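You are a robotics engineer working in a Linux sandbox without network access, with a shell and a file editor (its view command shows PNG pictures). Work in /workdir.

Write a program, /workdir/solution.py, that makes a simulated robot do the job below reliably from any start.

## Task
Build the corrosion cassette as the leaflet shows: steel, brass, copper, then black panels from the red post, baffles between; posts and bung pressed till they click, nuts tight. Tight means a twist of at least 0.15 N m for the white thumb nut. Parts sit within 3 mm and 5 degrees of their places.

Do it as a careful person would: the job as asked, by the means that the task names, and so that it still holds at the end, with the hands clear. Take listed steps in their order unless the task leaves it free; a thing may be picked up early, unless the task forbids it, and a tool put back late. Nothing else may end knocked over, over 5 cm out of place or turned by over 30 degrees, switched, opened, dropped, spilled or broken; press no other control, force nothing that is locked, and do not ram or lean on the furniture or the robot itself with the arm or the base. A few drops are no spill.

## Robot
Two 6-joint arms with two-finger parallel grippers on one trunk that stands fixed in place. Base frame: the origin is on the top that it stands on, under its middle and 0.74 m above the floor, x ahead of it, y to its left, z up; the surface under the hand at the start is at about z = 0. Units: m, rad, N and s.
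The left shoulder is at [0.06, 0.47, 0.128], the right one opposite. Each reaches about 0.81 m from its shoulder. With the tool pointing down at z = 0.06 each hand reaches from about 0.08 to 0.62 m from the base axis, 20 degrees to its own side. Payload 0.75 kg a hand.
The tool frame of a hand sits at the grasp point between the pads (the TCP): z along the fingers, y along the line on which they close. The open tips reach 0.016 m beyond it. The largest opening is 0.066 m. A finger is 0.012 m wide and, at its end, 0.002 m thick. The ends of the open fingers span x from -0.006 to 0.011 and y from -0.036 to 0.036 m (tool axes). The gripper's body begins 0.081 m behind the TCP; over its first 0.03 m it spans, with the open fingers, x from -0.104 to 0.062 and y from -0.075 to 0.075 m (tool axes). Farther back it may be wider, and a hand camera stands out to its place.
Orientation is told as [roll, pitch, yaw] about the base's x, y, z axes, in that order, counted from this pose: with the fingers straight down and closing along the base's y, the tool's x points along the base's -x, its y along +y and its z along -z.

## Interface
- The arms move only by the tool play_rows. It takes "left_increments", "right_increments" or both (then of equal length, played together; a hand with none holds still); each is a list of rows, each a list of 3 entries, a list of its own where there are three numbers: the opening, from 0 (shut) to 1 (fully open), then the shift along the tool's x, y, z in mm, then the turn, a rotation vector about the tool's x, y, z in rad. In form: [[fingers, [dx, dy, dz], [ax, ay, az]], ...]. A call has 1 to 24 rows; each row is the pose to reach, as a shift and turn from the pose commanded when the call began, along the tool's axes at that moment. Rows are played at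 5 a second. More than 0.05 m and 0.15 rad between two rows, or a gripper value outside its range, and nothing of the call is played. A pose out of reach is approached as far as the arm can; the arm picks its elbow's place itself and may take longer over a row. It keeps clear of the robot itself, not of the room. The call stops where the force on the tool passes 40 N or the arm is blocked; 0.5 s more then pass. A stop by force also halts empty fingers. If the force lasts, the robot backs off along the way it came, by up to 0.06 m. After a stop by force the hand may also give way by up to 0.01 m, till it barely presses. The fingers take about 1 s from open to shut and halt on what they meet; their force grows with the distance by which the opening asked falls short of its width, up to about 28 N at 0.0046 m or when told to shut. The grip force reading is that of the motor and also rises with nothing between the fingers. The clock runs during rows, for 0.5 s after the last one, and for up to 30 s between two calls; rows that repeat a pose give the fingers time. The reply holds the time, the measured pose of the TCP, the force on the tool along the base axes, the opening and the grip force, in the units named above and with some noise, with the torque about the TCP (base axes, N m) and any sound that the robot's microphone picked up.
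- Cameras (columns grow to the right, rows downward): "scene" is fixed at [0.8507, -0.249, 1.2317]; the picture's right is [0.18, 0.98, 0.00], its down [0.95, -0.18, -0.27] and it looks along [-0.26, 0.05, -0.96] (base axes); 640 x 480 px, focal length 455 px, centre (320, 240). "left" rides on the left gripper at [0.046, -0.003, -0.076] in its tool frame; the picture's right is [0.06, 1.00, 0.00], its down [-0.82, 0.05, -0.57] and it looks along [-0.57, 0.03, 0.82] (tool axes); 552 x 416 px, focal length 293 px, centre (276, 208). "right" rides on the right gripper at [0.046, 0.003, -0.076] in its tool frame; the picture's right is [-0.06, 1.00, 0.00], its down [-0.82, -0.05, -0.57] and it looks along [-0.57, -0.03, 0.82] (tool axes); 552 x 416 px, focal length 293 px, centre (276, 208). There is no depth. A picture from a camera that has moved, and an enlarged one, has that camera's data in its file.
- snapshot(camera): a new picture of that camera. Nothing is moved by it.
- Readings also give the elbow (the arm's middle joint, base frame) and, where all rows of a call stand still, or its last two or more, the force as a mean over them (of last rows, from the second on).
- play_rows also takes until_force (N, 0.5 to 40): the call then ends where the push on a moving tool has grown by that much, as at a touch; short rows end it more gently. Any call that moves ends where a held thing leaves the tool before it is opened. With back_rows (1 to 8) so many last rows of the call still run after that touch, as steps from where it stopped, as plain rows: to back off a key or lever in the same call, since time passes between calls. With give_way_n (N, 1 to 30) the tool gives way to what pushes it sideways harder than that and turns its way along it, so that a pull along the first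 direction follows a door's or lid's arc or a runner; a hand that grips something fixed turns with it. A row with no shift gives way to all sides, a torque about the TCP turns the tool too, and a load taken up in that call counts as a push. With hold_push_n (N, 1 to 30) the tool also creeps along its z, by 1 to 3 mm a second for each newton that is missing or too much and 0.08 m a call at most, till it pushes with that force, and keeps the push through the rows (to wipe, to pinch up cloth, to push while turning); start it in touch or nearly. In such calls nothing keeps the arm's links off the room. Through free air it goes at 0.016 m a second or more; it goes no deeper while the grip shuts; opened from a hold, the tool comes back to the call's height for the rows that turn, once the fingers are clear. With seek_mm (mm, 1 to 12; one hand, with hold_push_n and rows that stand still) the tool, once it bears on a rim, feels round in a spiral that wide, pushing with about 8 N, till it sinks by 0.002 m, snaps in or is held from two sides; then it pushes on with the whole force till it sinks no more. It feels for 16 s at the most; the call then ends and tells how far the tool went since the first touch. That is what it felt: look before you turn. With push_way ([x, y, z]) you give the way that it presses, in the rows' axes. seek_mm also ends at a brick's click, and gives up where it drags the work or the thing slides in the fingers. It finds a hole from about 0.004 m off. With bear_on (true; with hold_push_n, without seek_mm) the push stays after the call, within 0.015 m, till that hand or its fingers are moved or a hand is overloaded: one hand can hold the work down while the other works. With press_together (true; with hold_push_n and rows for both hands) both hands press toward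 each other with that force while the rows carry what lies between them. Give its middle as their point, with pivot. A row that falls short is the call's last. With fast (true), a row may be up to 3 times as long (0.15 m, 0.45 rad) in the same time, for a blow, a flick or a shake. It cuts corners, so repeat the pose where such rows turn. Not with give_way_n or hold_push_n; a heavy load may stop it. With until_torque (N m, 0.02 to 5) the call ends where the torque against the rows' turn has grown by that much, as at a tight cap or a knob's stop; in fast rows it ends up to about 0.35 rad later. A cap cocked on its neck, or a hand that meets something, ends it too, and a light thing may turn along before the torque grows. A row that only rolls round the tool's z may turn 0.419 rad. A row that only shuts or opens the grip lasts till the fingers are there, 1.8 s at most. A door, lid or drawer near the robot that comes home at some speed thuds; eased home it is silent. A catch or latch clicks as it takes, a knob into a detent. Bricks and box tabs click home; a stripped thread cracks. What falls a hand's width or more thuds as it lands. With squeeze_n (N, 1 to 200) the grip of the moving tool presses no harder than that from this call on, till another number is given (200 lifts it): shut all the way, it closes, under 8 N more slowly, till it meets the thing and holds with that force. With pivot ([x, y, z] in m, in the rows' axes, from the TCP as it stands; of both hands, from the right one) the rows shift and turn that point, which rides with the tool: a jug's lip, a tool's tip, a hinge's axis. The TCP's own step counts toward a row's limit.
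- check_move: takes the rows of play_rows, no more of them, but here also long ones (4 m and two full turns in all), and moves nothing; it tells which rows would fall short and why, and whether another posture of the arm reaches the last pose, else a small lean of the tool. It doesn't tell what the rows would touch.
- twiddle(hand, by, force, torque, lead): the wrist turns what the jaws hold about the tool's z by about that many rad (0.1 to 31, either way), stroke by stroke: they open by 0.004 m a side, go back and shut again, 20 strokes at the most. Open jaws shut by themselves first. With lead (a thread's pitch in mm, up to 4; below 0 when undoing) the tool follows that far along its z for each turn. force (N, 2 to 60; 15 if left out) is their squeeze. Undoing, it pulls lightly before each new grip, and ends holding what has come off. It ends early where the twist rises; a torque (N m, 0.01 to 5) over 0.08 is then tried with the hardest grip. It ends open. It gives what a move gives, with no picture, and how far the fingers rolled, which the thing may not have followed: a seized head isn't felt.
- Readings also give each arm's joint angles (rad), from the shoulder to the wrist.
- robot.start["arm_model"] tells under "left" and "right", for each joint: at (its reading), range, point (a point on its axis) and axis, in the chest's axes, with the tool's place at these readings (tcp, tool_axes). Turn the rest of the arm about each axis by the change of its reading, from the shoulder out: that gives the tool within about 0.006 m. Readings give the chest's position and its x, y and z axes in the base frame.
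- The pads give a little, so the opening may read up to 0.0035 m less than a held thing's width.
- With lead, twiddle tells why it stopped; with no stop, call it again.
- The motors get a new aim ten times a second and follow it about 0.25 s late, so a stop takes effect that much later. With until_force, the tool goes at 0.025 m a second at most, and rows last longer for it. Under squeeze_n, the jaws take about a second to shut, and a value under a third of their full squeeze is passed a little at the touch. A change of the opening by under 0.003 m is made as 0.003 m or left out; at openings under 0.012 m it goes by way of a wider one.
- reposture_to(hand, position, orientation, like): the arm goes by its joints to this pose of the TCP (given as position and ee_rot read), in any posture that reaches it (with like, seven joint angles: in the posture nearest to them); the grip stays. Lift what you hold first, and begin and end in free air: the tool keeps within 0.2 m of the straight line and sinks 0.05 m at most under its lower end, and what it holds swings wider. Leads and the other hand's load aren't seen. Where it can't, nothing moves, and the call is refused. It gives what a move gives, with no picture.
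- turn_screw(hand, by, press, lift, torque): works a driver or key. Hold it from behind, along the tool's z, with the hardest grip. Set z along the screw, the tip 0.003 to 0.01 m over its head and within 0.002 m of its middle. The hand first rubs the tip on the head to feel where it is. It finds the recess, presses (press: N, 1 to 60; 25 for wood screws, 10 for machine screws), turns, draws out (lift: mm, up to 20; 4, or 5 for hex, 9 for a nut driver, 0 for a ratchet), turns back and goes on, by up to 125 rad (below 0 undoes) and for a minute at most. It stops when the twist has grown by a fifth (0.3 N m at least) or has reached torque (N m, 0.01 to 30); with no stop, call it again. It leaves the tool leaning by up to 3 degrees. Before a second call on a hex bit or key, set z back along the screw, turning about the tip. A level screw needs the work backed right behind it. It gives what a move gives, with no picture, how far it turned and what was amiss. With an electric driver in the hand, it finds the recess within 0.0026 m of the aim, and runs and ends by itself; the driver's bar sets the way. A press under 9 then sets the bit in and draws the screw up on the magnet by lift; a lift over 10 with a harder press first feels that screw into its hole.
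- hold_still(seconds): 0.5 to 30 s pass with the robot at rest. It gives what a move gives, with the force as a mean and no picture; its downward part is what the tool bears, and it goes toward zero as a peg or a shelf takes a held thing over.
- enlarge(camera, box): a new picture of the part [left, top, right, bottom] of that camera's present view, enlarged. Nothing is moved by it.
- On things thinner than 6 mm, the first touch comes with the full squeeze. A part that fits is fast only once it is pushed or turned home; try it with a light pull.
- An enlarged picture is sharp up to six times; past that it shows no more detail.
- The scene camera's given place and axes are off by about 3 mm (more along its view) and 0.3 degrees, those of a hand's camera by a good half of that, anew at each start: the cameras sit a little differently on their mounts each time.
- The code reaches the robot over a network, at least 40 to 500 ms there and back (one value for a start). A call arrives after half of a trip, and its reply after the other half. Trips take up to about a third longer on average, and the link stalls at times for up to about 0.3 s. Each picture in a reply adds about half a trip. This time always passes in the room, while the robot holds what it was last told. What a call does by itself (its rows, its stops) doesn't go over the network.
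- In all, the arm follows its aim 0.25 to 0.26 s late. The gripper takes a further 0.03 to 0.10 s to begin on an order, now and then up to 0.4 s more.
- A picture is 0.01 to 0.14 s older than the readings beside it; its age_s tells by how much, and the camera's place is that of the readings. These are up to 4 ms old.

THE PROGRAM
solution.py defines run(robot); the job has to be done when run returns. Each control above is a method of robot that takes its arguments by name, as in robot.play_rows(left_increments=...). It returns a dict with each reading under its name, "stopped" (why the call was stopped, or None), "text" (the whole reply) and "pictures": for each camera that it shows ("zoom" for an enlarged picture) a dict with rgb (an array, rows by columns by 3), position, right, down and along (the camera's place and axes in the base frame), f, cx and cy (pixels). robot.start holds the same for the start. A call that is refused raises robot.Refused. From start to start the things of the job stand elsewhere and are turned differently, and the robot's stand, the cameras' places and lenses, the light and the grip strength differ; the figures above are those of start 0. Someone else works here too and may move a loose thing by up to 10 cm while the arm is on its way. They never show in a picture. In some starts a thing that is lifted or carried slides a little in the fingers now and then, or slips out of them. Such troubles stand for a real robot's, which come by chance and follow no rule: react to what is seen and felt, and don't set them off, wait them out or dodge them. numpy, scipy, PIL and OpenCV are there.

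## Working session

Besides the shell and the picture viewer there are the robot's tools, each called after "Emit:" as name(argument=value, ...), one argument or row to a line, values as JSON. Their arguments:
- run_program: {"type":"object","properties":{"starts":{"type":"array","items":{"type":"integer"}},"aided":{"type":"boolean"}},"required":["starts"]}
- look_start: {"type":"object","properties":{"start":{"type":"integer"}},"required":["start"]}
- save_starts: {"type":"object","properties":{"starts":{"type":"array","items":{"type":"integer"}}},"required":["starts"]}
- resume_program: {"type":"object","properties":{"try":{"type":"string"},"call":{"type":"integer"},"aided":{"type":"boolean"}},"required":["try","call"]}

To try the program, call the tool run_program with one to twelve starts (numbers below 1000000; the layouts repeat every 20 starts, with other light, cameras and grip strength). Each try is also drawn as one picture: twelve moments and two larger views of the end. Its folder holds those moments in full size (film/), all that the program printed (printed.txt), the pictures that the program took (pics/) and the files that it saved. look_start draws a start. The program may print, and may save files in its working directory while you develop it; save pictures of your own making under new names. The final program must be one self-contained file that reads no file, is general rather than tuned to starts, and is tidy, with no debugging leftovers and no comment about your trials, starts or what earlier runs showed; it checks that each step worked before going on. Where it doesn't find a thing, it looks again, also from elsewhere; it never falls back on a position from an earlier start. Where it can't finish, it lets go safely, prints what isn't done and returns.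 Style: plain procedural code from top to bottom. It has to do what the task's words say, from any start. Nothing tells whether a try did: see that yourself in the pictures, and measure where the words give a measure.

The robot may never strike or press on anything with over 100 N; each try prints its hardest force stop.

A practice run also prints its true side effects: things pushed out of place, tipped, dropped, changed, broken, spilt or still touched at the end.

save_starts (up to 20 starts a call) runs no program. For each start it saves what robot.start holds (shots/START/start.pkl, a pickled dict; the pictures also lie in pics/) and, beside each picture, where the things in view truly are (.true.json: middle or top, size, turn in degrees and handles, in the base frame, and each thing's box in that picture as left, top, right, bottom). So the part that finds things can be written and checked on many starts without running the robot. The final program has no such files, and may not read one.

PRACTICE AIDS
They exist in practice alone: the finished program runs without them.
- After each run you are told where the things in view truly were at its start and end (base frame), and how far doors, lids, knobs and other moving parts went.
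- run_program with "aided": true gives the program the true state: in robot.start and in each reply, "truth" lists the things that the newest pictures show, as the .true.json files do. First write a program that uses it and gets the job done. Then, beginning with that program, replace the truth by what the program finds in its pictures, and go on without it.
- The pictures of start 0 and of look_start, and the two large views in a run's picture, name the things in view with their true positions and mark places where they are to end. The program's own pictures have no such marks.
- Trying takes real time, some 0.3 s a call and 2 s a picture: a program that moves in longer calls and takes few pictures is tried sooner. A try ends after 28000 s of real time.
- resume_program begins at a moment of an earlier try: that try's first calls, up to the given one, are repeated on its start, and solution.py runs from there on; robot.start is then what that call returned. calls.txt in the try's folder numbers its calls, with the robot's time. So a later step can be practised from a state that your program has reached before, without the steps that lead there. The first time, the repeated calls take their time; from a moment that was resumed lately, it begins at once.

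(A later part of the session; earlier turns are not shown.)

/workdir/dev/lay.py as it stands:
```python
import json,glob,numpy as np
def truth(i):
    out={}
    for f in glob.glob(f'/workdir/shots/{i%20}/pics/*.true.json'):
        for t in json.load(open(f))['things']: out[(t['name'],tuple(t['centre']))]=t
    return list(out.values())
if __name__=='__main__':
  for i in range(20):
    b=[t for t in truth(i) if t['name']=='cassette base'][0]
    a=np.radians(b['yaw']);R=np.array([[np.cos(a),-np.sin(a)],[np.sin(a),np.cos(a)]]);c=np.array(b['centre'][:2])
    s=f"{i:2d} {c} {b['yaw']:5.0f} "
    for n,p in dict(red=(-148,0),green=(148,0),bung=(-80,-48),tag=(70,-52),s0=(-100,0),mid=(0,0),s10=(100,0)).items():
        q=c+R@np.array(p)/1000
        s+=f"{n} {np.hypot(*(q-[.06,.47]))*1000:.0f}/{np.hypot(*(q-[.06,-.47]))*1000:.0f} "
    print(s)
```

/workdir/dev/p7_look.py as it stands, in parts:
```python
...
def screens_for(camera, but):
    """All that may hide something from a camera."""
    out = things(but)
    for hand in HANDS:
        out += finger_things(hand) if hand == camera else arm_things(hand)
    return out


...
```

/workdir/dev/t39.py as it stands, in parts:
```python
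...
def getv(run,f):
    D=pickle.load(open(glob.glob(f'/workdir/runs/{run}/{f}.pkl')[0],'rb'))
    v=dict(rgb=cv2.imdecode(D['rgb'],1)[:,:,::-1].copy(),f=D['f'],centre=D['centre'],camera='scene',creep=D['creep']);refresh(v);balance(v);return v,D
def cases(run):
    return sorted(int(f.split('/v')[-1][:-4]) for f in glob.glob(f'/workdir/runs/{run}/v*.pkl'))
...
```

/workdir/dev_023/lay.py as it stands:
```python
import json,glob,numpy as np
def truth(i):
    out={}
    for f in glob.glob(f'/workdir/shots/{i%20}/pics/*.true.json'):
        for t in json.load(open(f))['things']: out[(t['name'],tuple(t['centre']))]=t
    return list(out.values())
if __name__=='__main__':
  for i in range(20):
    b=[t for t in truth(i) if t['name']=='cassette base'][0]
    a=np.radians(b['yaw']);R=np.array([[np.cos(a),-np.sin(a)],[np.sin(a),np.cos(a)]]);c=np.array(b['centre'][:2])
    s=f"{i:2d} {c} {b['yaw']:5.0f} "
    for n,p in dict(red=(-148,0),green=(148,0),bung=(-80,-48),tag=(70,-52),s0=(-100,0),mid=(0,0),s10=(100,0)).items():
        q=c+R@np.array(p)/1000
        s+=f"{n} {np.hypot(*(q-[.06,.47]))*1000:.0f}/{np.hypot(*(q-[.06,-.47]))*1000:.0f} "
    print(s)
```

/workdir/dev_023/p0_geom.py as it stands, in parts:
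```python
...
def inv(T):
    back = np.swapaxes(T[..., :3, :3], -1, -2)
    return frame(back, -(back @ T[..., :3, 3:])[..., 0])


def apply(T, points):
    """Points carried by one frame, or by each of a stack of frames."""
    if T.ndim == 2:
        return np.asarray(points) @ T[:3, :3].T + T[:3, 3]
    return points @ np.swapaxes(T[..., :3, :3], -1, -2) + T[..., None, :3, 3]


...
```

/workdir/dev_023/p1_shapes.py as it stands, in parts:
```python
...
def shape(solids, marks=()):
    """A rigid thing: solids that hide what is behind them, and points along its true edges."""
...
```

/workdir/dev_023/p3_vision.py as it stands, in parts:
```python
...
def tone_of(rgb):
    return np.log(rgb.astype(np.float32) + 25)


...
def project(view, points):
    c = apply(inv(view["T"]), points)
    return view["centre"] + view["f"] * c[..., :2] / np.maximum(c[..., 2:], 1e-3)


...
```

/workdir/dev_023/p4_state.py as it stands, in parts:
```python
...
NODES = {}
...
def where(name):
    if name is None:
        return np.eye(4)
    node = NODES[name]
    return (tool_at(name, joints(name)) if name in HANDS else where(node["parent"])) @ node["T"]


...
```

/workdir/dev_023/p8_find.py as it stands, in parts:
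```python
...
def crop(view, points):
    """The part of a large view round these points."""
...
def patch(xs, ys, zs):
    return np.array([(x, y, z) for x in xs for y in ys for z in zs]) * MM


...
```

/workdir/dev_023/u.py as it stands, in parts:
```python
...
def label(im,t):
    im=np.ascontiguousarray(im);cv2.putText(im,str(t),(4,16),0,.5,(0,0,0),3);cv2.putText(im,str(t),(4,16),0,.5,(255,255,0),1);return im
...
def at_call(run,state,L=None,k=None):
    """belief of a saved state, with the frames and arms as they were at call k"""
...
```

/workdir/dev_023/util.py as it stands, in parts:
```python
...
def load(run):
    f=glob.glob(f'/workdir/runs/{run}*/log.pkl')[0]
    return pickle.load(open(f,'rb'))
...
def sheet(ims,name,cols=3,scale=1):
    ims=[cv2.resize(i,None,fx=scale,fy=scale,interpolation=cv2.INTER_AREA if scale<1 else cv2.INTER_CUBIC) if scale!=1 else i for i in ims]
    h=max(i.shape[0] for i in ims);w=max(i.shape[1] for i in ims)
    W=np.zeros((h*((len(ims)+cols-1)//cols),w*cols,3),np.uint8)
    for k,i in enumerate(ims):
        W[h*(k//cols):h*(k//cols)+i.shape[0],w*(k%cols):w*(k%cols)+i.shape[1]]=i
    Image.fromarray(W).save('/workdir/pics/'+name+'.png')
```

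```bash
cd /workdir/dev; cat p9c_nuts.py p9d_run.py; cat e9.py dbg.py; cat u.py; cat t39.py; cat x6.py
```

```text
# ---------------------------------------------------------------- running the nuts down

PITCH, THREAD, TIGHT = 1.25 * MM, 7 * MM, 0.22


def best_stroke(stud):
    """The hand, the grip and the first and last heading of the best long clockwise stroke round a stud."""
    kind, headings, options = KINDS["nut"], np.arange(720, -1, -10), []
    for hand in HANDS:
        for grip, cost in zip(kind["grips"][kind["grips"][:, 2, 2] < -0.45], kind["costs"][kind["grips"][:, 2, 2] < -0.45]):
            tools = stud @ frame(about(Z, np.radians(headings))) @ grip
            costs = tool_costs(hand, tools, 0.04)
            smooth = np.abs(np.diff(joints_to(hand, tools), axis=0)).max(1) < 0.45
            options += [(costs[a:b + 1].max() + 2 * cost + 30 / (b - a), hand, grip, headings[a], headings[b])
                        for a in range(36) for b in range(a + 3, a + 19) if smooth[a:b].all()]
    cost, *stroke = min(options, key=lambda option: option[0])
    if not np.isfinite(cost):
        raise Trouble("no hand can turn the nut")
    return stroke


def round_nut(name, grip, heading, sink=0.0):
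    return frame(where("base")[:3, :3] @ turn(Z, heading), where(name)[:3, 3] - sink * Z) @ grip


def sweep(hand, name, grip, first, last, sink=0.0, **options):
    """Carry a hand round the axis of a nut, from one heading to another."""
    count = int(abs(last - first) / 7.5) + 1
    shares = np.minimum(np.arange(1, count + 3) / count, 1)
    tools = np.array([round_nut(name, grip, first + s * (last - first), s * sink) for s in shares])
    return play(hand, joints_to(hand, tools), **options)


def twist_taken(hand, name, grip, heading, squeeze):
    """The twist that a nut takes in a few small turns, less what the same turns read with open fingers."""
    readings = []
    for opening in (0.04, 0):
        settle(hand, round_nut(name, grip, heading), tries=3)
        set_fingers(hand, opening, squeeze)
        readings.append([])
        for done in range(0, 20, 4):
            sweep(hand, name, grip, heading - done, heading - done - 4, free=False)
            readings[-1].append(LINK["reply"][hand + "_wrist_torque"][2])
            if not opening and readings[1][-1] - np.median(readings[0]) > TIGHT + 0.06:
                break
    set_fingers(hand, 0.04)
    return max(readings[1]) - np.median(readings[0])


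def screw_down(name, seat):
    """Turn a nut down its stud, stroke by stroke, till it takes the twist that is asked for.

    If it binds while it still stands high, it is cocked, and a stroke back frees it."""
    set_node(name, moved(seat, offset_of(name, seat)[0][2] * Z), doubt([0.3, 0.3, 1.5], 0.5), "base")
    map_room([name])
    hand, grip, first, last = best_stroke(where("base") @ moved(seat, 2 * MM * Z))
    map_room()
    rest(OTHER[hand])
    ARM[hand]["opening"] = 0.04
    travel(hand, joints_to(hand, round_nut(name, grip, first) @ STANDOFF))
    resisted, tests, turned = False, 0, 0
    while turned < 2.2 * THREAD / PITCH * 360 and tests < 10:
        after_contact("base")
        loosen(name, doubt([0.05, 0.05, 0.4], 0.1))
        if look(hand, ["base", "keeper", name], apply(where(name), patch((-45, 45), (-45, 45), (0, 21))))[-1] is False:
            raise Trouble(f"the {name} is not on its stud")
        height = offset_of(name, seat)[0][2]
        start, end = (last, first) if resisted and height > 4 * MM else (first, last)
        if start == first and (resisted or height < -1 * MM):
            if twist_taken(hand, name, grip, first, min(24 + 2 * tests, 30)) > TIGHT:
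                return back_off(hand)
            tests += resisted
        if start == last:
            sweep(hand, name, grip, first, last)
        settle(hand, round_nut(name, grip, start), 0.9 * MM, 4)
        set_fingers(hand, 0, 24)
        sink = PITCH * (start - end) / 360 + 0.5 * MM * (height > 5 * MM)
        stopped = sweep(hand, name, grip, start, end, sink, free=False, until_torque=TIGHT * (1 if start == first else 2))
        resisted = bool(stopped) and start == first
        set_fingers(hand, 0.04)
        reached = first + 20 - (20 - heading((inv(round_nut(name, np.eye(4), first)) @ where(hand) @ inv(grip))[:3, 0])) % 360
        NODES[name]["T"] = moved(NODES[name]["T"], -min(max(height, 0), PITCH * (start - reached) / 360) * Z)
        turned += max(start - reached, 30)
        sweep(hand, name, grip, reached, first)
    back_off(hand)
    raise Trouble(f"the {name} does not come tight")


# ---------------------------------------------------------------- the job

def steps():
    """The leaflet's steps in their order: the colour and kind of each part, and its place on the base."""
    return ([("orange", "bung", shift(-80, -48, 18)), ("blue", "rail", shift(0, -24, 18)),
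             ("blue", "rail", shift(0, 24, 18) @ frame(turn(Z, 180)))]
            + [(colour, "panel", shift(x, 0, 26)) for colour, x in zip(PANEL_ORDER, SLOTS)]
            + [("red", "post", shift(-148, 0, 18)), ("green", "post", shift(148, 0, 18)), ("grey", "keeper", shift(0, 0, 87))]
            + [("white", "nut", shift(x, 0, 99)) for x in (-148, 148)] + [("purple", "tag", shift(70, -52, 18))])


def parts_left(colour=None, kind=None):
    return [name for name, node in NODES.items() if node.get("colour") and not node.get("done")
            and (kind is None or node["colour"] == colour and node["kind"] is KINDS[kind])]


def do_step(colour, kind, goal):
    names = [name for name in parts_left(colour, kind) if is_known(name)]
    if not names:
        raise Trouble(f"no {colour} {kind} is to be seen")
    name = bring(names, moved(goal, THREAD * Z) if kind == "nut" else goal)
    if kind == "nut":
        screw_down(name, goal)
    set_node(name, frame(NODES[name]["place"][:3, :3], goal[:3, 3]), doubt(0.3, 0.5), "base", fast=kind in ("rail", "post"), done=True)


def draw_back():
    """Bring both arms out of the work and to rest, with what they hold."""
    for hand in HANDS:
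        if not ARM[hand]["holds"]:
            set_fingers(hand, max(ARM[hand]["opening"], ARM[hand]["width"] + SLACK))
    map_room()
    for hand in sorted(HANDS, key=lambda hand: bool(ARM[hand]["holds"])):
        if room_for(hand, joints(hand)[None])[0] < 10 * MM and not ARM[hand]["holds"]:
            back_off(hand)
        rest(hand)


def take_stock_again():
    """After a mishap, see what has moved and find it again."""
    draw_back()
    view = survey()
    for name in FIXTURES:
        after_contact(name)
        NODES[name]["known"] = measure(name, crop(view, corners_of(name)), 0.5, may_have_slid(name)) is not False
    if not find_fixtures(view):
        raise Trouble("the base or a board cannot be seen")
    for name in parts_left():
        if NODES[name]["parent"] in HANDS:
            continue
        loose = NODES[name]["parent"] is None
        if is_known(name) and measure(name, crop(view, corners_of(name)), 0.6 if loose else 0.4) is False:
            NODES[name]["known"] = False
    for name in parts_left():
        if not is_known(name):
            NODES[name].pop("place", None)
            find_loose(name, view)


def let_go_safely():
    """Lay down what the hands still hold, and leave the arms clear of the work."""
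    for hand in HANDS:
        name = ARM[hand]["holds"]
        if name:
            map_room()
            spots = free_spots(dict(NODES[name]["kind"], steady=3))
            spots = spots[:, None] @ NODES[name]["kind"]["turns"]
            cost, at = least(tool_costs(hand, tool_for(name, spots), NODES[name]["width"] + GAPE))
            if np.isfinite(cost):
                set_down(name, spots[at])
    draw_back()


def run(robot):
    begin(robot)
    left, reason = steps(), None
    try:
        take_stock()
        mishaps = 0
        while left and mishaps < 7:
            try:
                if mishaps:
                    take_stock_again()
                do_step(*left[0])
                left, mishaps = left[1:], 0
            except (Trouble, robot.Refused) as trouble:
                reason, mishaps = trouble, mishaps + 1
                for name in parts_left(*left[0][:2]):
                    NODES[name]["misses"] = 0.7 * mishaps
        let_go_safely()
    except (Trouble, robot.Refused) as trouble:
        reason = trouble
    if left:
        print(f"Stopped, as {reason}. Not done:", ", ".join(f"{colour} {kind}" for colour, kind, _ in left))
    else:
        print("The cassette is built.")


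def brief(x):
    if isinstance(x,np.ndarray): return ''
    if isinstance(x,(float,np.floating)): return round(float(x),4)
    return x if isinstance(x,(str,int,bool,range,type(None),np.bool_)) else ''
def wrap(fn,after=None):
    f=globals()[fn]
    def g(*a,**k):
        say('>',fn,*[brief(x) for x in a])
        try: r=f(*a,**k)
        except Trouble as e:
            if not getattr(e,'said',0): say('TROUBLE',e);e.said=1;print(len(LOG),'trouble:',e)
            raise
        if after: say('<',fn,brief(r),*after(r,*a))
        return r
    globals()[fn]=g
def offs(n,g):
    o,t=offset_of(n,g);return np.round(o*1e3,1),round(t,1)
def tilt(h): return f'tilt {angle(where(h)[:3,2],-Z):.0f} bend {joints(h)[2]:.2f}'
wrap('close_in',lambda r,h,n,g,w:(tilt(h),'w',ARM[h]['width']*1e3,np.round(step_of(inv(where(h))@where(n)@g)[:3]*1e3,1)))
wrap('hand_over');wrap('set_down');wrap('take_stock_again');wrap('screw_down');wrap('find_loose',lambda r,n,v:(np.round(where(n)[:3,3]*1e3),np.round(where(n)[:3,2],2)))
wrap('lower',lambda r,n,g,a:(*offs(n,g),tilt(NODES[n]['parent'])))
wrap('insert',lambda r,n,g:offs(n,g));wrap('push_home',lambda r,n,f:offs(n,NODES[n]['place']))
wrap('bear_down',lambda r,h,p,f:(LINK['clicks'],));wrap('twist_taken',lambda r,*a:())
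wrap('rule_out_lookalikes',lambda r,n,v:(np.round(where(n)[:3,3]*1e3),np.round(where(n)[:3,2],2),round(heading(where(n)[:3,0]))))
_bs=best_stroke
def best_stroke(s):
    r=_bs(s);say('stroke',r[0],round(angle(r[1][:3,2],-Z)),r[2],r[3]);return r
_sw=sweep
def sweep(hand,name,grip,first,last,*a,**k):
    r=_sw(hand,name,grip,first,last,*a,**k)
    if last<first: say('  sweep',first,last,LINK['reply'][hand+'_wrist_torque'][2],round(NODES[name]['T'][2,3]*1e3-99,1))
    return r
_do=do_step
def do_step(colour,kind,goal):
    k=[i for i,s in enumerate(ALL) if np.allclose(s[2],goal)][0]
    say('STEP',k,colour,kind,'t',LINK['reply']['time_s'],'real',round(time.time()-T0));snap_state(f'b{k}_{len(LOG)}');save_txt()
    _do(colour,kind,goal)
_again=take_stock_again
def take_stock_again():
    snap_state(f'm_{len(LOG)}');_again()
def save_txt(): open('log.txt','w').write('\n'.join(TXT)+'\n')
ALL=steps()
if TODO: steps=lambda:[ALL[k] for k in TODO]
if STATE:
    begin=restore
    take_stock=(lambda:take_stock_again()) if MISHAP else lambda:None
_run=run
def run(robot):
    try: _run(robot)
    except Exception: print(traceback.format_exc()[-900:]);say(traceback.format_exc())
    finally:
        say('time',time.time()-T0)
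        try:
            for k in range(3): picture_of('scene',apply(where('base'),patch((-170+k*110,-50+k*110),(-64,64),(0,120))))
        finally: save()


# ---- dev logging
import pickle, time, copy, traceback
LOG=[];TXT=[];T0=time.time()
def say(*a):
    TXT.append(f'[{len(LOG)}] '+' '.join(str(np.round(x,2).tolist()) if isinstance(x,(np.ndarray,float,np.floating)) else str(x) for x in a))
_call=call
def call(control,**a):
    r=_call(control,**a)
    e=dict(name=control,args=a,r={k:v for k,v in r.items() if k!='pictures'},n=len(LOG),last={k:v for k,v in LINK['reply'].items() if k not in('pictures','text','truth')},fits=[])
    e['pics']={k:{**p,'rgb':cv2.imencode('.jpg',p['rgb'][:,:,::-1],[1,93])[1]} for k,p in r.get('pictures',{}).items()} or None
    e['arm']={h:{k:copy.copy(ARM[h][k]) for k in('q','aim','lag','lead','opening','holds','width')} for h in HANDS}
    e['where']={k:where(k) for k in NODES if 'joints' not in k};e['known']=[k for k in NODES if NODES[k].get('known')]
    e['offsets']={h:NODES[h+' joints']['offsets'] for h in HANDS}
    LOG.append(e)
    if r.get('stopped'): say('STOP',r['stopped'])
    if 'heard' in r.get('text',''): say('SOUND',[l for l in r['text'].split('\n') if 'heard' in l])
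    return r
_try_fit=try_fit
def try_fit(name,view,*a,**k):
    f=_try_fit(name,view,*a,**k)
    if LOG and LOG[-1]['pics']: LOG[-1]['fits'].append(dict(name=name,rel=inv(view['T'])@f['T'],share=f['share'],count=f['count'],step=f['step'],info=f['information']))
    return f
_measure=measure;TAKEN=[];_believe=believe
def believe(found,*a):
    TAKEN.append(found);_believe(found,*a)
def measure(name,view,*a,**k):
    TAKEN.clear();n0=len(LOG[-1]['fits']);r=_measure(name,view,*a,**k)
    if LOG[-1]['fits'] and r is not None:
        f=TAKEN[0] if TAKEN else LOG[-1]['fits'][n0]
        if TAKEN and f['share']!=LOG[-1]['fits'][n0]['share']: say('  STRAY from',LOG[-1]['fits'][n0]['share'])
        LOG[-1]['fits'][n0:]=[g for g in LOG[-1]['fits'][n0:] if g['share']==f['share']][:1]
        say('  fit',view['camera'],name,r,f['share'],f['count'],np.round(f['step'][:3]*1e3,1),np.round(np.degrees(f['step'][3:]),1))
    return r
def save():
    open('log.txt','w').write('\n'.join(TXT)+'\n');pickle.dump(dict(log=LOG,start=LINK['robot'].start if not STATE else None),open('log.pkl','wb'))
def snap_state(name='state'):
    keep=lambda d:{k:v for k,v in d.items() if k not in('kind','form')}
    pickle.dump(dict(n=len(LOG),nodes={k:keep(v) for k,v in NODES.items()},P=BELIEF['P'],arm=ARM,reply={k:v for k,v in LINK['reply'].items() if k not in('pictures','truth')},first={k:dict({a:b for a,b in v.items() if a!='rgb'},shape=v['rgb'].shape) for k,v in LINK['first pictures'].items()}),open(name+'.pkl','wb'))
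def restore(robot):
    import base64,zlib
    S=pickle.loads(zlib.decompress(base64.b64decode(STATE)))
    LINK.update({'robot':robot,'first pictures':{k:dict(v,rgb=np.zeros(v['shape'],np.uint8)) for k,v in S['first'].items()},'reply':S['reply'],'clicks':0})
    NODES.clear();NODES.update(S['nodes']);BELIEF['P']=S['P'];ARM.update(S['arm'])
    for n,v in NODES.items():
        w=n.split()
        if n in('base','rack','board','leaflet'): v['form']=dict(base=BASE,rack=RACK,board=BOARD,leaflet=LEAFLET)[n]
        elif 'colour' in v: v['kind']=KINDS[w[0]] if w[0] in KINDS else KINDS[w[-1]];v['form']=v['kind']['form']
    LOG.extend(dict(pics=None,name='old',n=k,fits=[]) for k in range(S['n']))
    call('hold_still',seconds=0.5);map_room()
import glob,pickle,types,sys
from PIL import Image
from scipy.optimize import least_squares
for _f in sorted(glob.glob('/workdir/dev/p[0-9]*.py')): exec(compile(open(_f).read(),_f,'exec'))
np.set_printoptions(linewidth=200,suppress=True,precision=2)
def load(run):
    f=sorted(glob.glob(f'/workdir/runs/{run}*/log.pkl'))[0]
    D=pickle.load(open(f,'rb'));begin(types.SimpleNamespace(start=D['start'])) if D['start'] else shot(int(f.split('start')[-1].split('/')[0].split('_')[0])%20);return D['log']
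def pic(e):
    p=dict(list(e['pics'].values())[0])
    if p['rgb'].ndim<3: p['rgb']=cv2.imdecode(p['rgb'],1)[:,:,::-1].copy()
    return p
def vw(e): return view_of(pic(e),e['where'][e['args']['camera']+' lens'])
def sheet(ims,name='a',cols=3,scale=1):
    ims=[cv2.resize(i,None,fx=scale,fy=scale,interpolation=cv2.INTER_AREA if scale<1 else cv2.INTER_CUBIC) if scale!=1 else i for i in ims]
    h=max(i.shape[0] for i in ims);w=max(i.shape[1] for i in ims)
    W=np.zeros((h*((len(ims)+cols-1)//cols),w*cols,3),np.uint8)
    for k,i in enumerate(ims):
        W[h*(k//cols):h*(k//cols)+i.shape[0],w*(k%cols):w*(k%cols)+i.shape[1]]=i
    Image.fromarray(W).save('/workdir/pics/'+name+'.png')
def overlay(view,things,screens=(),scale=1,col=(255,0,255),im=None):
    if im is None: im=cv2.resize(view['rgb'],None,fx=scale,fy=scale,interpolation=cv2.INTER_CUBIC).copy()
    pts,_=visible_edges(view,things,screens,4000)
    for u in project(view,pts):
        cv2.circle(im,tuple(np.rint((u+0.5)*scale-0.5).astype(int).tolist()),0 if scale<2 else 1,col,-1)
    return im
def label(im,t):
    im=np.ascontiguousarray(im);cv2.putText(im,str(t),(4,16),0,.5,(0,0,0),3);cv2.putText(im,str(t),(4,16),0,.5,(255,255,0),1);return im
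def plot(series,name='a',w=700,h=200,cols=2):
    ims=[]
    for title,ys in series:
        im=np.full((h,w,3),255,np.uint8);lo=min(np.min(y) for y in ys);hi=max(np.max(y) for y in ys)+1e-9
        for y,c in zip(ys,[(255,0,0),(0,0,255),(0,160,0),(0,0,0)]):
            P=np.c_[np.linspace(5,w-5,len(y)),h-5-(np.array(y)-lo)/(hi-lo)*(h-25)].astype(np.int32)
            cv2.polylines(im,[P],False,c,1,cv2.LINE_AA)
            for p in P: cv2.circle(im,tuple(p.tolist()),2,c,-1)
        cv2.putText(im,f'{title} [{lo:.1f},{hi:.1f}]',(5,14),0,.5,(0,0,0));cv2.rectangle(im,(0,0),(w-1,h-1),(0,0,0));ims.append(im)
    sheet(ims,name,cols)
def scatter(series,name='a',w=420,h=300,cols=3):
    ims=[]
    for title,x,y in series:
        im=np.full((h,w,3),255,np.uint8);x=np.array(x);y=np.array(y)
        for a,b in zip(x,y): cv2.circle(im,(int(5+(a-x.min())/(np.ptp(x)+1e-9)*(w-10)),int(h-5-(b-y.min())/(np.ptp(y)+1e-9)*(h-25))),2,(200,0,0),-1)
        cv2.putText(im,f'{title} x[{x.min():.1f},{x.max():.1f}] y[{y.min():.1f},{y.max():.1f}]',(5,14),0,.45,(0,0,0));cv2.rectangle(im,(0,0),(w-1,h-1),(0,0,0));ims.append(im)
    sheet(ims,name,cols)
def shot(i): 
    s=pickle.load(open(f'/workdir/shots/{i}/start.pkl','rb'));begin(types.SimpleNamespace(start=s));return s
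def surv(i):
    D=pickle.load(open(sorted(glob.glob(f'/workdir/runs/*_start{i}/survey.pkl'))[-1],'rb'))
    begin(types.SimpleNamespace(start=D['start']));take_readings(D['last'])
    v=dict(rgb=cv2.imdecode(D['rgb'],1)[:,:,::-1].copy(),f=D['f'],centre=D['centre'],T=D['T'],camera='scene',creep=np.eye(4));balance(v);return v
def area(v,w=900):
    c=crop(v,WORK_AREA)['rgb'];return cv2.resize(c,None,fx=w/c.shape[1],fy=w/c.shape[1],interpolation=cv2.INTER_AREA)
DEBUG=True
def form_of(n):
    w=n.split()
    return dict(base=BASE,rack=RACK,board=BOARD,leaflet=LEAFLET).get(n) or (KINDS[w[0]] if w[0] in KINDS else KINDS[w[-1]])['form']
def show(L,ids,cols=3,scale=1,prior=False,name='a'):
    ims=[]
    for k in ids:
        e=L[k];v=vw(e);v['T']=np.eye(4);im=v['rgb'].copy()
        for f in e['fits']:
            if f['name'] in HANDS: continue
            if prior: im=overlay(v,[(form_of(f['name']),f['rel']@inv(frame_of(f['step'])))],col=(0,255,255),im=im)
            im=overlay(v,[(form_of(f['name']),f['rel'])],im=im)
        if scale!=1: im=cv2.resize(im,None,fx=scale,fy=scale,interpolation=cv2.INTER_AREA)
        ims.append(label(im,f"{k} {e['args']['camera']} "+' '.join(f"{f['name']}:{f['share']:.2f}" for f in e['fits'][:3])))
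    sheet(ims,name,cols)
def pics_in(L,a=0,b=10**9): return [e['n'] for e in L if e['pics'] and e['name'] in('snapshot','enlarge') and a<=e['n']<=b]
def at_call(run,state,L=None,k=None):
    """belief of a saved state, with the frames and arms as they were at call k"""
    S=pickle.load(open(sorted(glob.glob(f'/workdir/runs/{run}*/{state}*.pkl'))[0],'rb'))
    NODES.clear();NODES.update(S['nodes']);BELIEF['P']=S['P'];ARM.update(S['arm'])
    for n,v in NODES.items():
        if n in('base','rack','board','leaflet'): v['form']=form_of(n)
        elif 'colour' in v: w=n.split();v['kind']=KINDS[w[0]] if w[0] in KINDS else KINDS[w[-1]];v['form']=v['kind']['form']
    if k:
        e=L[k]
        for h in HANDS: ARM[h].update(e['arm'][h]);NODES[h+' joints']['offsets']=e['offsets'][h]
        for h in HANDS:
            if ARM[h]['holds']: NODES[ARM[h]['holds']]['parent']=h
        for n in e['where']:
            if n not in HANDS and 'lens' not in n: NODES[n]['T']=inv(where(NODES[n]['parent']))@e['where'][n]
    map_room()
exec(open('u.py').read())
def getv(run,f):
    D=pickle.load(open(glob.glob(f'/workdir/runs/{run}/{f}.pkl')[0],'rb'))
    v=dict(rgb=cv2.imdecode(D['rgb'],1)[:,:,::-1].copy(),f=D['f'],centre=D['centre'],camera='scene',creep=D['creep']);refresh(v);balance(v);return v,D
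def cases(run):
    return sorted(int(f.split('/v')[-1][:-4]) for f in glob.glob(f'/workdir/runs/{run}/v*.pkl'))
if __name__=='__main__':
  for s in sys.argv[1:]:
    run=f'025_start{s}';L=load(run);ims=[]
    for k in cases(run):
        at_call(run,f'd{k}_');v,D=getv(run,f'v{k}')
        im=pic(L[D['n2']])['rgb'];ims.append(label(cv2.resize(im,None,fx=.6,fy=.6,interpolation=cv2.INTER_AREA),f"{s} v{k} {D['name']} {NODES[D['name']]['colour']} h{D['high']}"))
    sheet(ims,f'd{s}',4)


# ---- data run: drop parts and keep the pictures
def drop_test(name,high):
    node=NODES[name];kind=node['kind'];map_room([name])
    plan=dict(left={h:kind['costs'] for h in HANDS})
    cost,hand,*how=best_take(name,plan,True);map_room()
    if not np.isfinite(cost): return say('cannot',name)
    before=where(name);take(hand,name,*how)
    if not ARM[hand]['holds']: return say('not taken',name)
    r=np.random.default_rng(len(LOG)+int(1e4*abs(before[0,3])))
    T=where(hand)
    if high:
        for _ in range(200):
            p=r.uniform([.36,-.3,.14],[.55,.3,.22]);G=frame(turn(Z,r.uniform(-90,90))@T[:3,:3],p);q=joints_to(hand,G)
            if leeway(q)>.2 and room_for(hand,q[None])[0]>.02 and p[0]>.42-.5*(abs(p[1])>.25): break
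        travel(hand,q)
    else:
        play(hand,line_to(hand,moved(T@frame(turn(Y,r.uniform(-15,15))),r.uniform(-3,3,3)*MM)))
    last=where(name);ARM[hand]['holds']=None;set_fingers(hand,node['width']+4*MM);attach(name,None);node['known']=False
    set_fingers(hand,FULL_OPENING*.6);play(hand,line_to(hand,moved(where(hand),.05*Z)));n1=len(LOG);take_picture(hand)
    rest(hand);view=survey();n2=len(LOG);take_picture('scene',project(plain_view('scene'),last[:3,3]+patch((-90,90),(-90,90),[0])*[1,1,0]-last[2,3]*Z))
    k=len(DROPS);snap_state(f'd{k}_{len(LOG)}');keep_view(f'v{k}',view,name=name,last=last,before=before,high=high,hand=hand,n1=n1,n2=n2);DROPS.append(name);say('DROPPED',name,high)
def keep_view(f,view,**more):
    pickle.dump(dict(more,rgb=cv2.imencode('.jpg',view['rgb'][:,:,::-1],[1,95])[1],f=view['f'],centre=view['centre'],creep=view['creep']),open(f+'.pkl','wb'))
DROPS=[]
def run(robot):
    try:
        begin(robot);take_stock();keep_view('first',survey());snap_state('first_state')
        odd=int(abs(robot.start['left_position'][0])*1e4)%2
        panels=[parts_left(c,'panel')[-1] for c in ('steel','white','black','brass','copper')]
        todo=[('tag',odd),(panels[0],1),(panels[1],1-odd),('red post',0),('keeper',0),(panels[2],odd),(panels[3],0),('rail 2',0),(panels[4],1),(parts_left('steel','panel')[0],0),('green post',1)]
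        for name,high in todo:
            try: drop_test(name,high)
            except (Trouble,robot.Refused) as e:
                say('TROUBLE',e);print(name,e)
                try: draw_back()
                except Trouble: break
    except Exception: print(traceback.format_exc()[-900:])
    finally: save()
```

View /workdir/pics/d140.png

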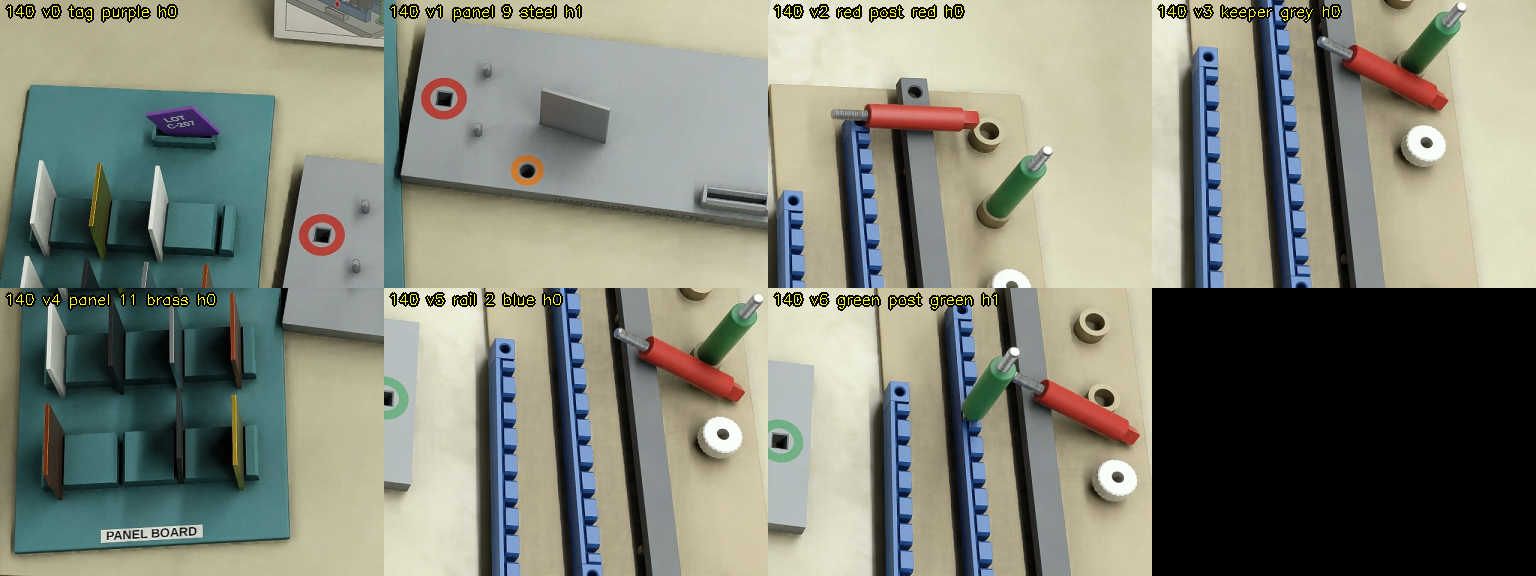

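View /workdir/pics/d152.png

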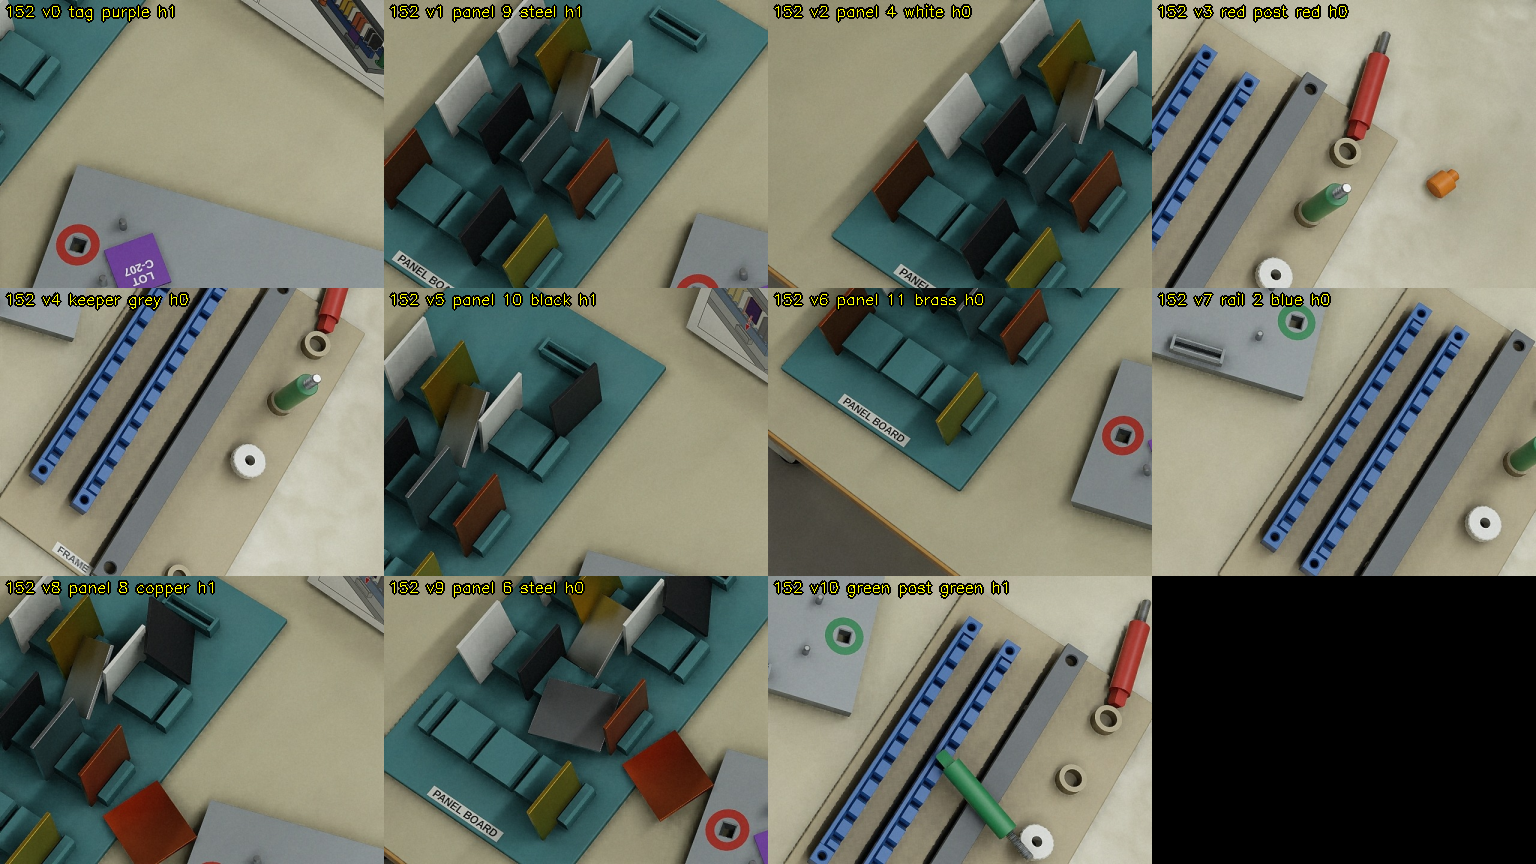

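```bash
cd /workdir/dev; (nohup python3 sim.py 0 1 2 3 4 5 6 7 8 9 10 11 12 13 14 15 16 17 18 19 > s4.txt 2>&1 &); cat sim.py; ls /workdir/runs | tail -20; cat /workdir/runs/024_start140/printed.txt | tail -30; grep -n -i -E "left the tool|slid|slip" /workdir/runs/02[45]*/log.txt | head
```

```text
# dry run of the planning on a layout: perfect arms, no pictures
exec(open('/workdir/dev/u.py').read())
from lay import truth
import time,traceback
VERB=0
def say(*a):
    if VERB or a[0]=='PLAN': OUT.append(a)
def teleport(hand,path,free=True,**o):
    ARM[hand]['q']=np.array(path[-1]);ARM[hand]['width']=max(ARM[hand]['opening'],NODES[ARM[hand]['holds']]['width'] if ARM[hand]['holds'] else 0)
    if np.isnan(ARM[hand]['q']).any(): raise Exception('nan')
play=teleport
def set_fingers(hand,opening,**o):
    ARM[hand]['opening']=min(opening,FULL_OPENING);ARM[hand]['width']=ARM[hand]['opening'] if opening else WANT[0]
_ci=close_in;WANT=[0]
def close_in(hand,name,grip,width,*a,**k):
    WANT[0]=width;OUT.append(('PLAN',0,min(COST+[np.inf])));COST.clear();r=_ci(hand,name,grip,width,*a,**k);OUT.append(('g',hand[0],round(angle(where(hand)[:3,2],-Z)),round(joints(hand)[2],2)));return r
_lg=let_go
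def let_go(hand,*a,**k):
    OUT.append(('p',hand[0],round(angle(where(hand)[:3,2],-Z)),round(joints(hand)[2],2)));_lg(hand,*a,**k)
look=lambda c,names,p:[True]*len(names)
picture_of=lambda *a,**k:None;measure=lambda *a,**k:True;rule_out_lookalikes=lambda *a:None
def bear_down(*a): LINK['clicks']+=1
def is_seated(n): return True
def screw_down(n,seat):
    map_room([n]);r=best_stroke(where('base')@moved(seat,2*MM*Z));OUT.append(('X',f"{r[0][0]}{angle(r[1][:3,2],-Z):.0f}/{r[2]-r[3]}"))
_bt=best_take
def best_take(*a):
    r=_bt(*a);COST.append(r[0]);return r
COST=[]
def layout(i):
    shot(i);tr=truth(i);g=lambda n:[t for t in tr if t['name']==n]
    tf=lambda t:frame(turn(Z,t['yaw']),np.r_[t['centre'][:2],0])
    B=tf(g('cassette base')[0]);K=tf(g('keeper bar')[0]);K=K if K[0,0]>0 else K@frame(turn(Z,180));R=tf(g('purple lot tag')[0])@shift(-30,-152,0)
    for n,f,T in(('base',BASE,B),('rack',RACK,R),('board',BOARD,K),('leaflet',LEAFLET,frame(p=[B[0,3]-.16-.07*abs(B[0,0]),B[1,3]+.02,0]))): set_node(n,T,doubt(1,1),form=f,known=True)
    cols='white brass white - white black steel copper copper steel black brass'.split()
    for k,(x,y) in enumerate(RACK_SLOTS):
        if cols[k]!='-': add_part(f'panel {k}','panel',cols[k],'rack',shift(x,y,6))
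    add_part('tag','tag','purple','rack',shift(30,152,6));add_part('keeper','keeper','grey','board',shift(0,0,14))
    for c,(x,y) in zip(('red','green'),CUPS): add_part(c+' post','post',c,'board',shift(x,y,20))
    r=np.random.default_rng(i)
    for k,t in enumerate(g('slotted rail')):
        T=tf(t);T=T@frame(turn(Z,180));add_part(f'rail {k+1}','rail','blue','base',inv(B)@moved(T,(t['centre'][2]-.011)*Z));attach(f'rail {k+1}',None)
    add_part('nut 1','nut','white','board',shift(6.5,52,6))
    P=LOOSE.get(i,((r.uniform(.3,.62),K[1,3]+r.uniform(.11,.16)),(K[0,3]+.16,K[1,3]+r.uniform(-.1,-.05))))
    for n,p,pose in(('nut 2',P[0],np.eye(4)),('bung',P[1],frame(turn(Z,r.uniform(0,360))@turn(X,90)))):
        map_room();add_part(n,n.split()[0],'white' if 'nut' in n else 'orange','base',inv(B)@let_rest(KINDS[n.split()[0]],moved(pose,np.r_[p,0])[None])[0]);attach(n,None)
    for h in HANDS: ARM[h]['q']=resting_posture(h)
    map_room()
LOOSE={0:((.672,.262),(.700,.330)),1:((.519,.358),(.318,.329)),2:((.574,.076),(.612,-.103)),3:((.24,.293),(.622,.073)),4:((.642,.163),(.66,.264)),5:((.392,.519),(.658,.482)),6:((.621,.449),(.624,.268)),7:((.509,.474),(.626,.199)),8:((.451,.458),(.646,.066)),9:((.592,.476),(.431,.442))}
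if __name__=='__main__':
  for i in map(int,sys.argv[1].split(',')):
    layout(i);t=time.time();line=f'L{i} '
    for k,st in enumerate(steps()):
        OUT=[];COST.clear()
        if len(sys.argv)>2 and st[1] not in sys.argv[2]:
            set_node(parts_left(*st[:2])[0],st[2],doubt(.3,.3),'base',done=True);continue
        try: do_step(*st)
        except Trouble as e:
            OUT.append(('X',e));n=[n for n in NODES if NODES[n].get('kind') is KINDS[st[1]] and NODES[n]['colour']==st[0] and not NODES[n].get('done')][0]
            set_node(n,st[2],doubt(.3,.3),'base',done=True)
            for h in HANDS: ARM[h].update(holds=None,q=resting_posture(h))
        c=[o[2] for o in OUT if o[0]=='PLAN'][:1]
        line+=f"{st[1][:3]}[{c[0] if c else np.inf:.0f}]"+''.join(f"{o[1].upper() if o[0]=='g' else '>'}{o[2]}" +(f"b{o[3]:.1f}"[0:4].replace('b0','b') if o[3]<.65 else '') if o[0] in 'gp' else f"!{o[1]}!" if o[0]=='X' else '' for o in OUT)+' '
    print(line,round(time.time()-t),'s',flush=True)
021_start100
021_start102
021_start105
021_start109
022_start100
022_start102
022_start105
022_start109
023_start121
023_start125
023_start131
023_start139
024_start140
024_start143
024_start148
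024_start159
025_start140
025_start146
025_start152
025_start157
Stopped, as no brass panel is to be seen. Not done: brass panel, white panel, copper panel, copper panel, white panel, black panel, black panel, red post, green post, grey keeper, white nut, white nut, purple tag
/workdir/runs/024_start140/log.txt:309:[316] STOP stopped in row 6 (right hand): the held thing left the tool; the commanded pose is now the measured one
/workdir/runs/024_start159/log.txt:457:[525] STOP stopped in row 7 (right hand): the held thing left the tool; the commanded pose is now the measured one
/workdir/runs/025_start146/log.txt:76:[148] STOP stopped in row 6 (left hand): the held thing left the tool; the commanded pose is now the measured one
/workdir/runs/025_start146/log.txt:77:[148] TROUBLE the keeper has slipped out of the left hand
```

```bash
cd /workdir/dev; pkill -f sim.py; mkdir -p ../dev_024 && cp p*.py ../dev_024/; (nohup python3 sim.py 0,1,2,3,4,5,6,7,8,9,10,11,12,13,14,15,16,17,18,19 > s4.txt 2>&1 &)
cat > t40.py <<'E'
exec(open('t39.py').read().split("if __name__")[0])
import time
def backdrop(view):
    size = np.array(view["rgb"].shape[1::-1])
    rays = np.dstack([(np.dstack(np.meshgrid(*map(np.arange, size))) - view["centre"]) / view["f"], np.ones(size[::-1])]).astype(np.float32)
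    depth = view["T"][2, 3] / np.maximum(-rays @ view["T"][2, :3], 1e-3)
    owner = np.zeros(depth.shape, int)
    for k, (form, T) in enumerate(screens_for(view["camera"], ()), 1):
        C = inv(view["T"]) @ T
        for body in form["solids"]:
            pixels = project(view, apply(T, body["corners"]))
            (x0, y0), (x1, y1) = np.clip([pixels.min(0), pixels.max(0) + 1], 0, size).astype(int)
            normals = body["planes"][:, :3] @ C[:3, :3].T
            rate = rays[y0:y1, x0:x1] @ normals.T.astype(np.float32) + 1e-12
            t = (normals @ C[:3, 3] - body["planes"][:, 3]).astype(np.float32) / rate
            enter = np.where(rate < 0, t, 0).max(-1)
            hit = (enter < np.where(rate > 0, t, 9).min(-1)) & (enter < depth[y0:y1, x0:x1])
            depth[y0:y1, x0:x1][hit], owner[y0:y1, x0:x1][hit] = enter[hit], k
    return depth, owner
def strange(view,owner):
    tone=cv2.GaussianBlur(tone_of(view['rgb']),(0,0),0.8)
    out=np.zeros(owner.shape+(2,),np.float32)
    for k in np.unique(owner):
        d=tone[owner==k];d=d-np.median(d,0)
        out[owner==k]=np.c_[d.std(1),d.mean(1)]
    return out
if __name__=='__main__':
  for s in sys.argv[1:]:
    run=f'025_start{s}';L=load(run);ims=[]
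    for k in cases(run):
        at_call(run,f'd{k}_');v,D=getv(run,f'v{k}')
        if NODES[D['name']]['colour'] not in('steel','black','white','grey'): continue
        c=crop(v,D['last'][:3,3]*[1,1,0]+patch((-70,70),(-70,70),[0]));t=time.time();depth,owner=backdrop(c);S=strange(c,owner)
        im2=np.dstack([(S[...,0]/0.12).clip(0,1),(S[...,1]/0.5).clip(0,1),(-S[...,1]/1.0).clip(0,1)])*255
        ims+=[label(c['rgb'].copy(),f"{s} v{k} {D['name']} {NODES[D['name']]['colour']}"),im2.astype(np.uint8)]
    sheet(ims,f'a',4)
E
rm -f ../pics/a.png; python3 t40.py 152
```

```text
(no output)
```

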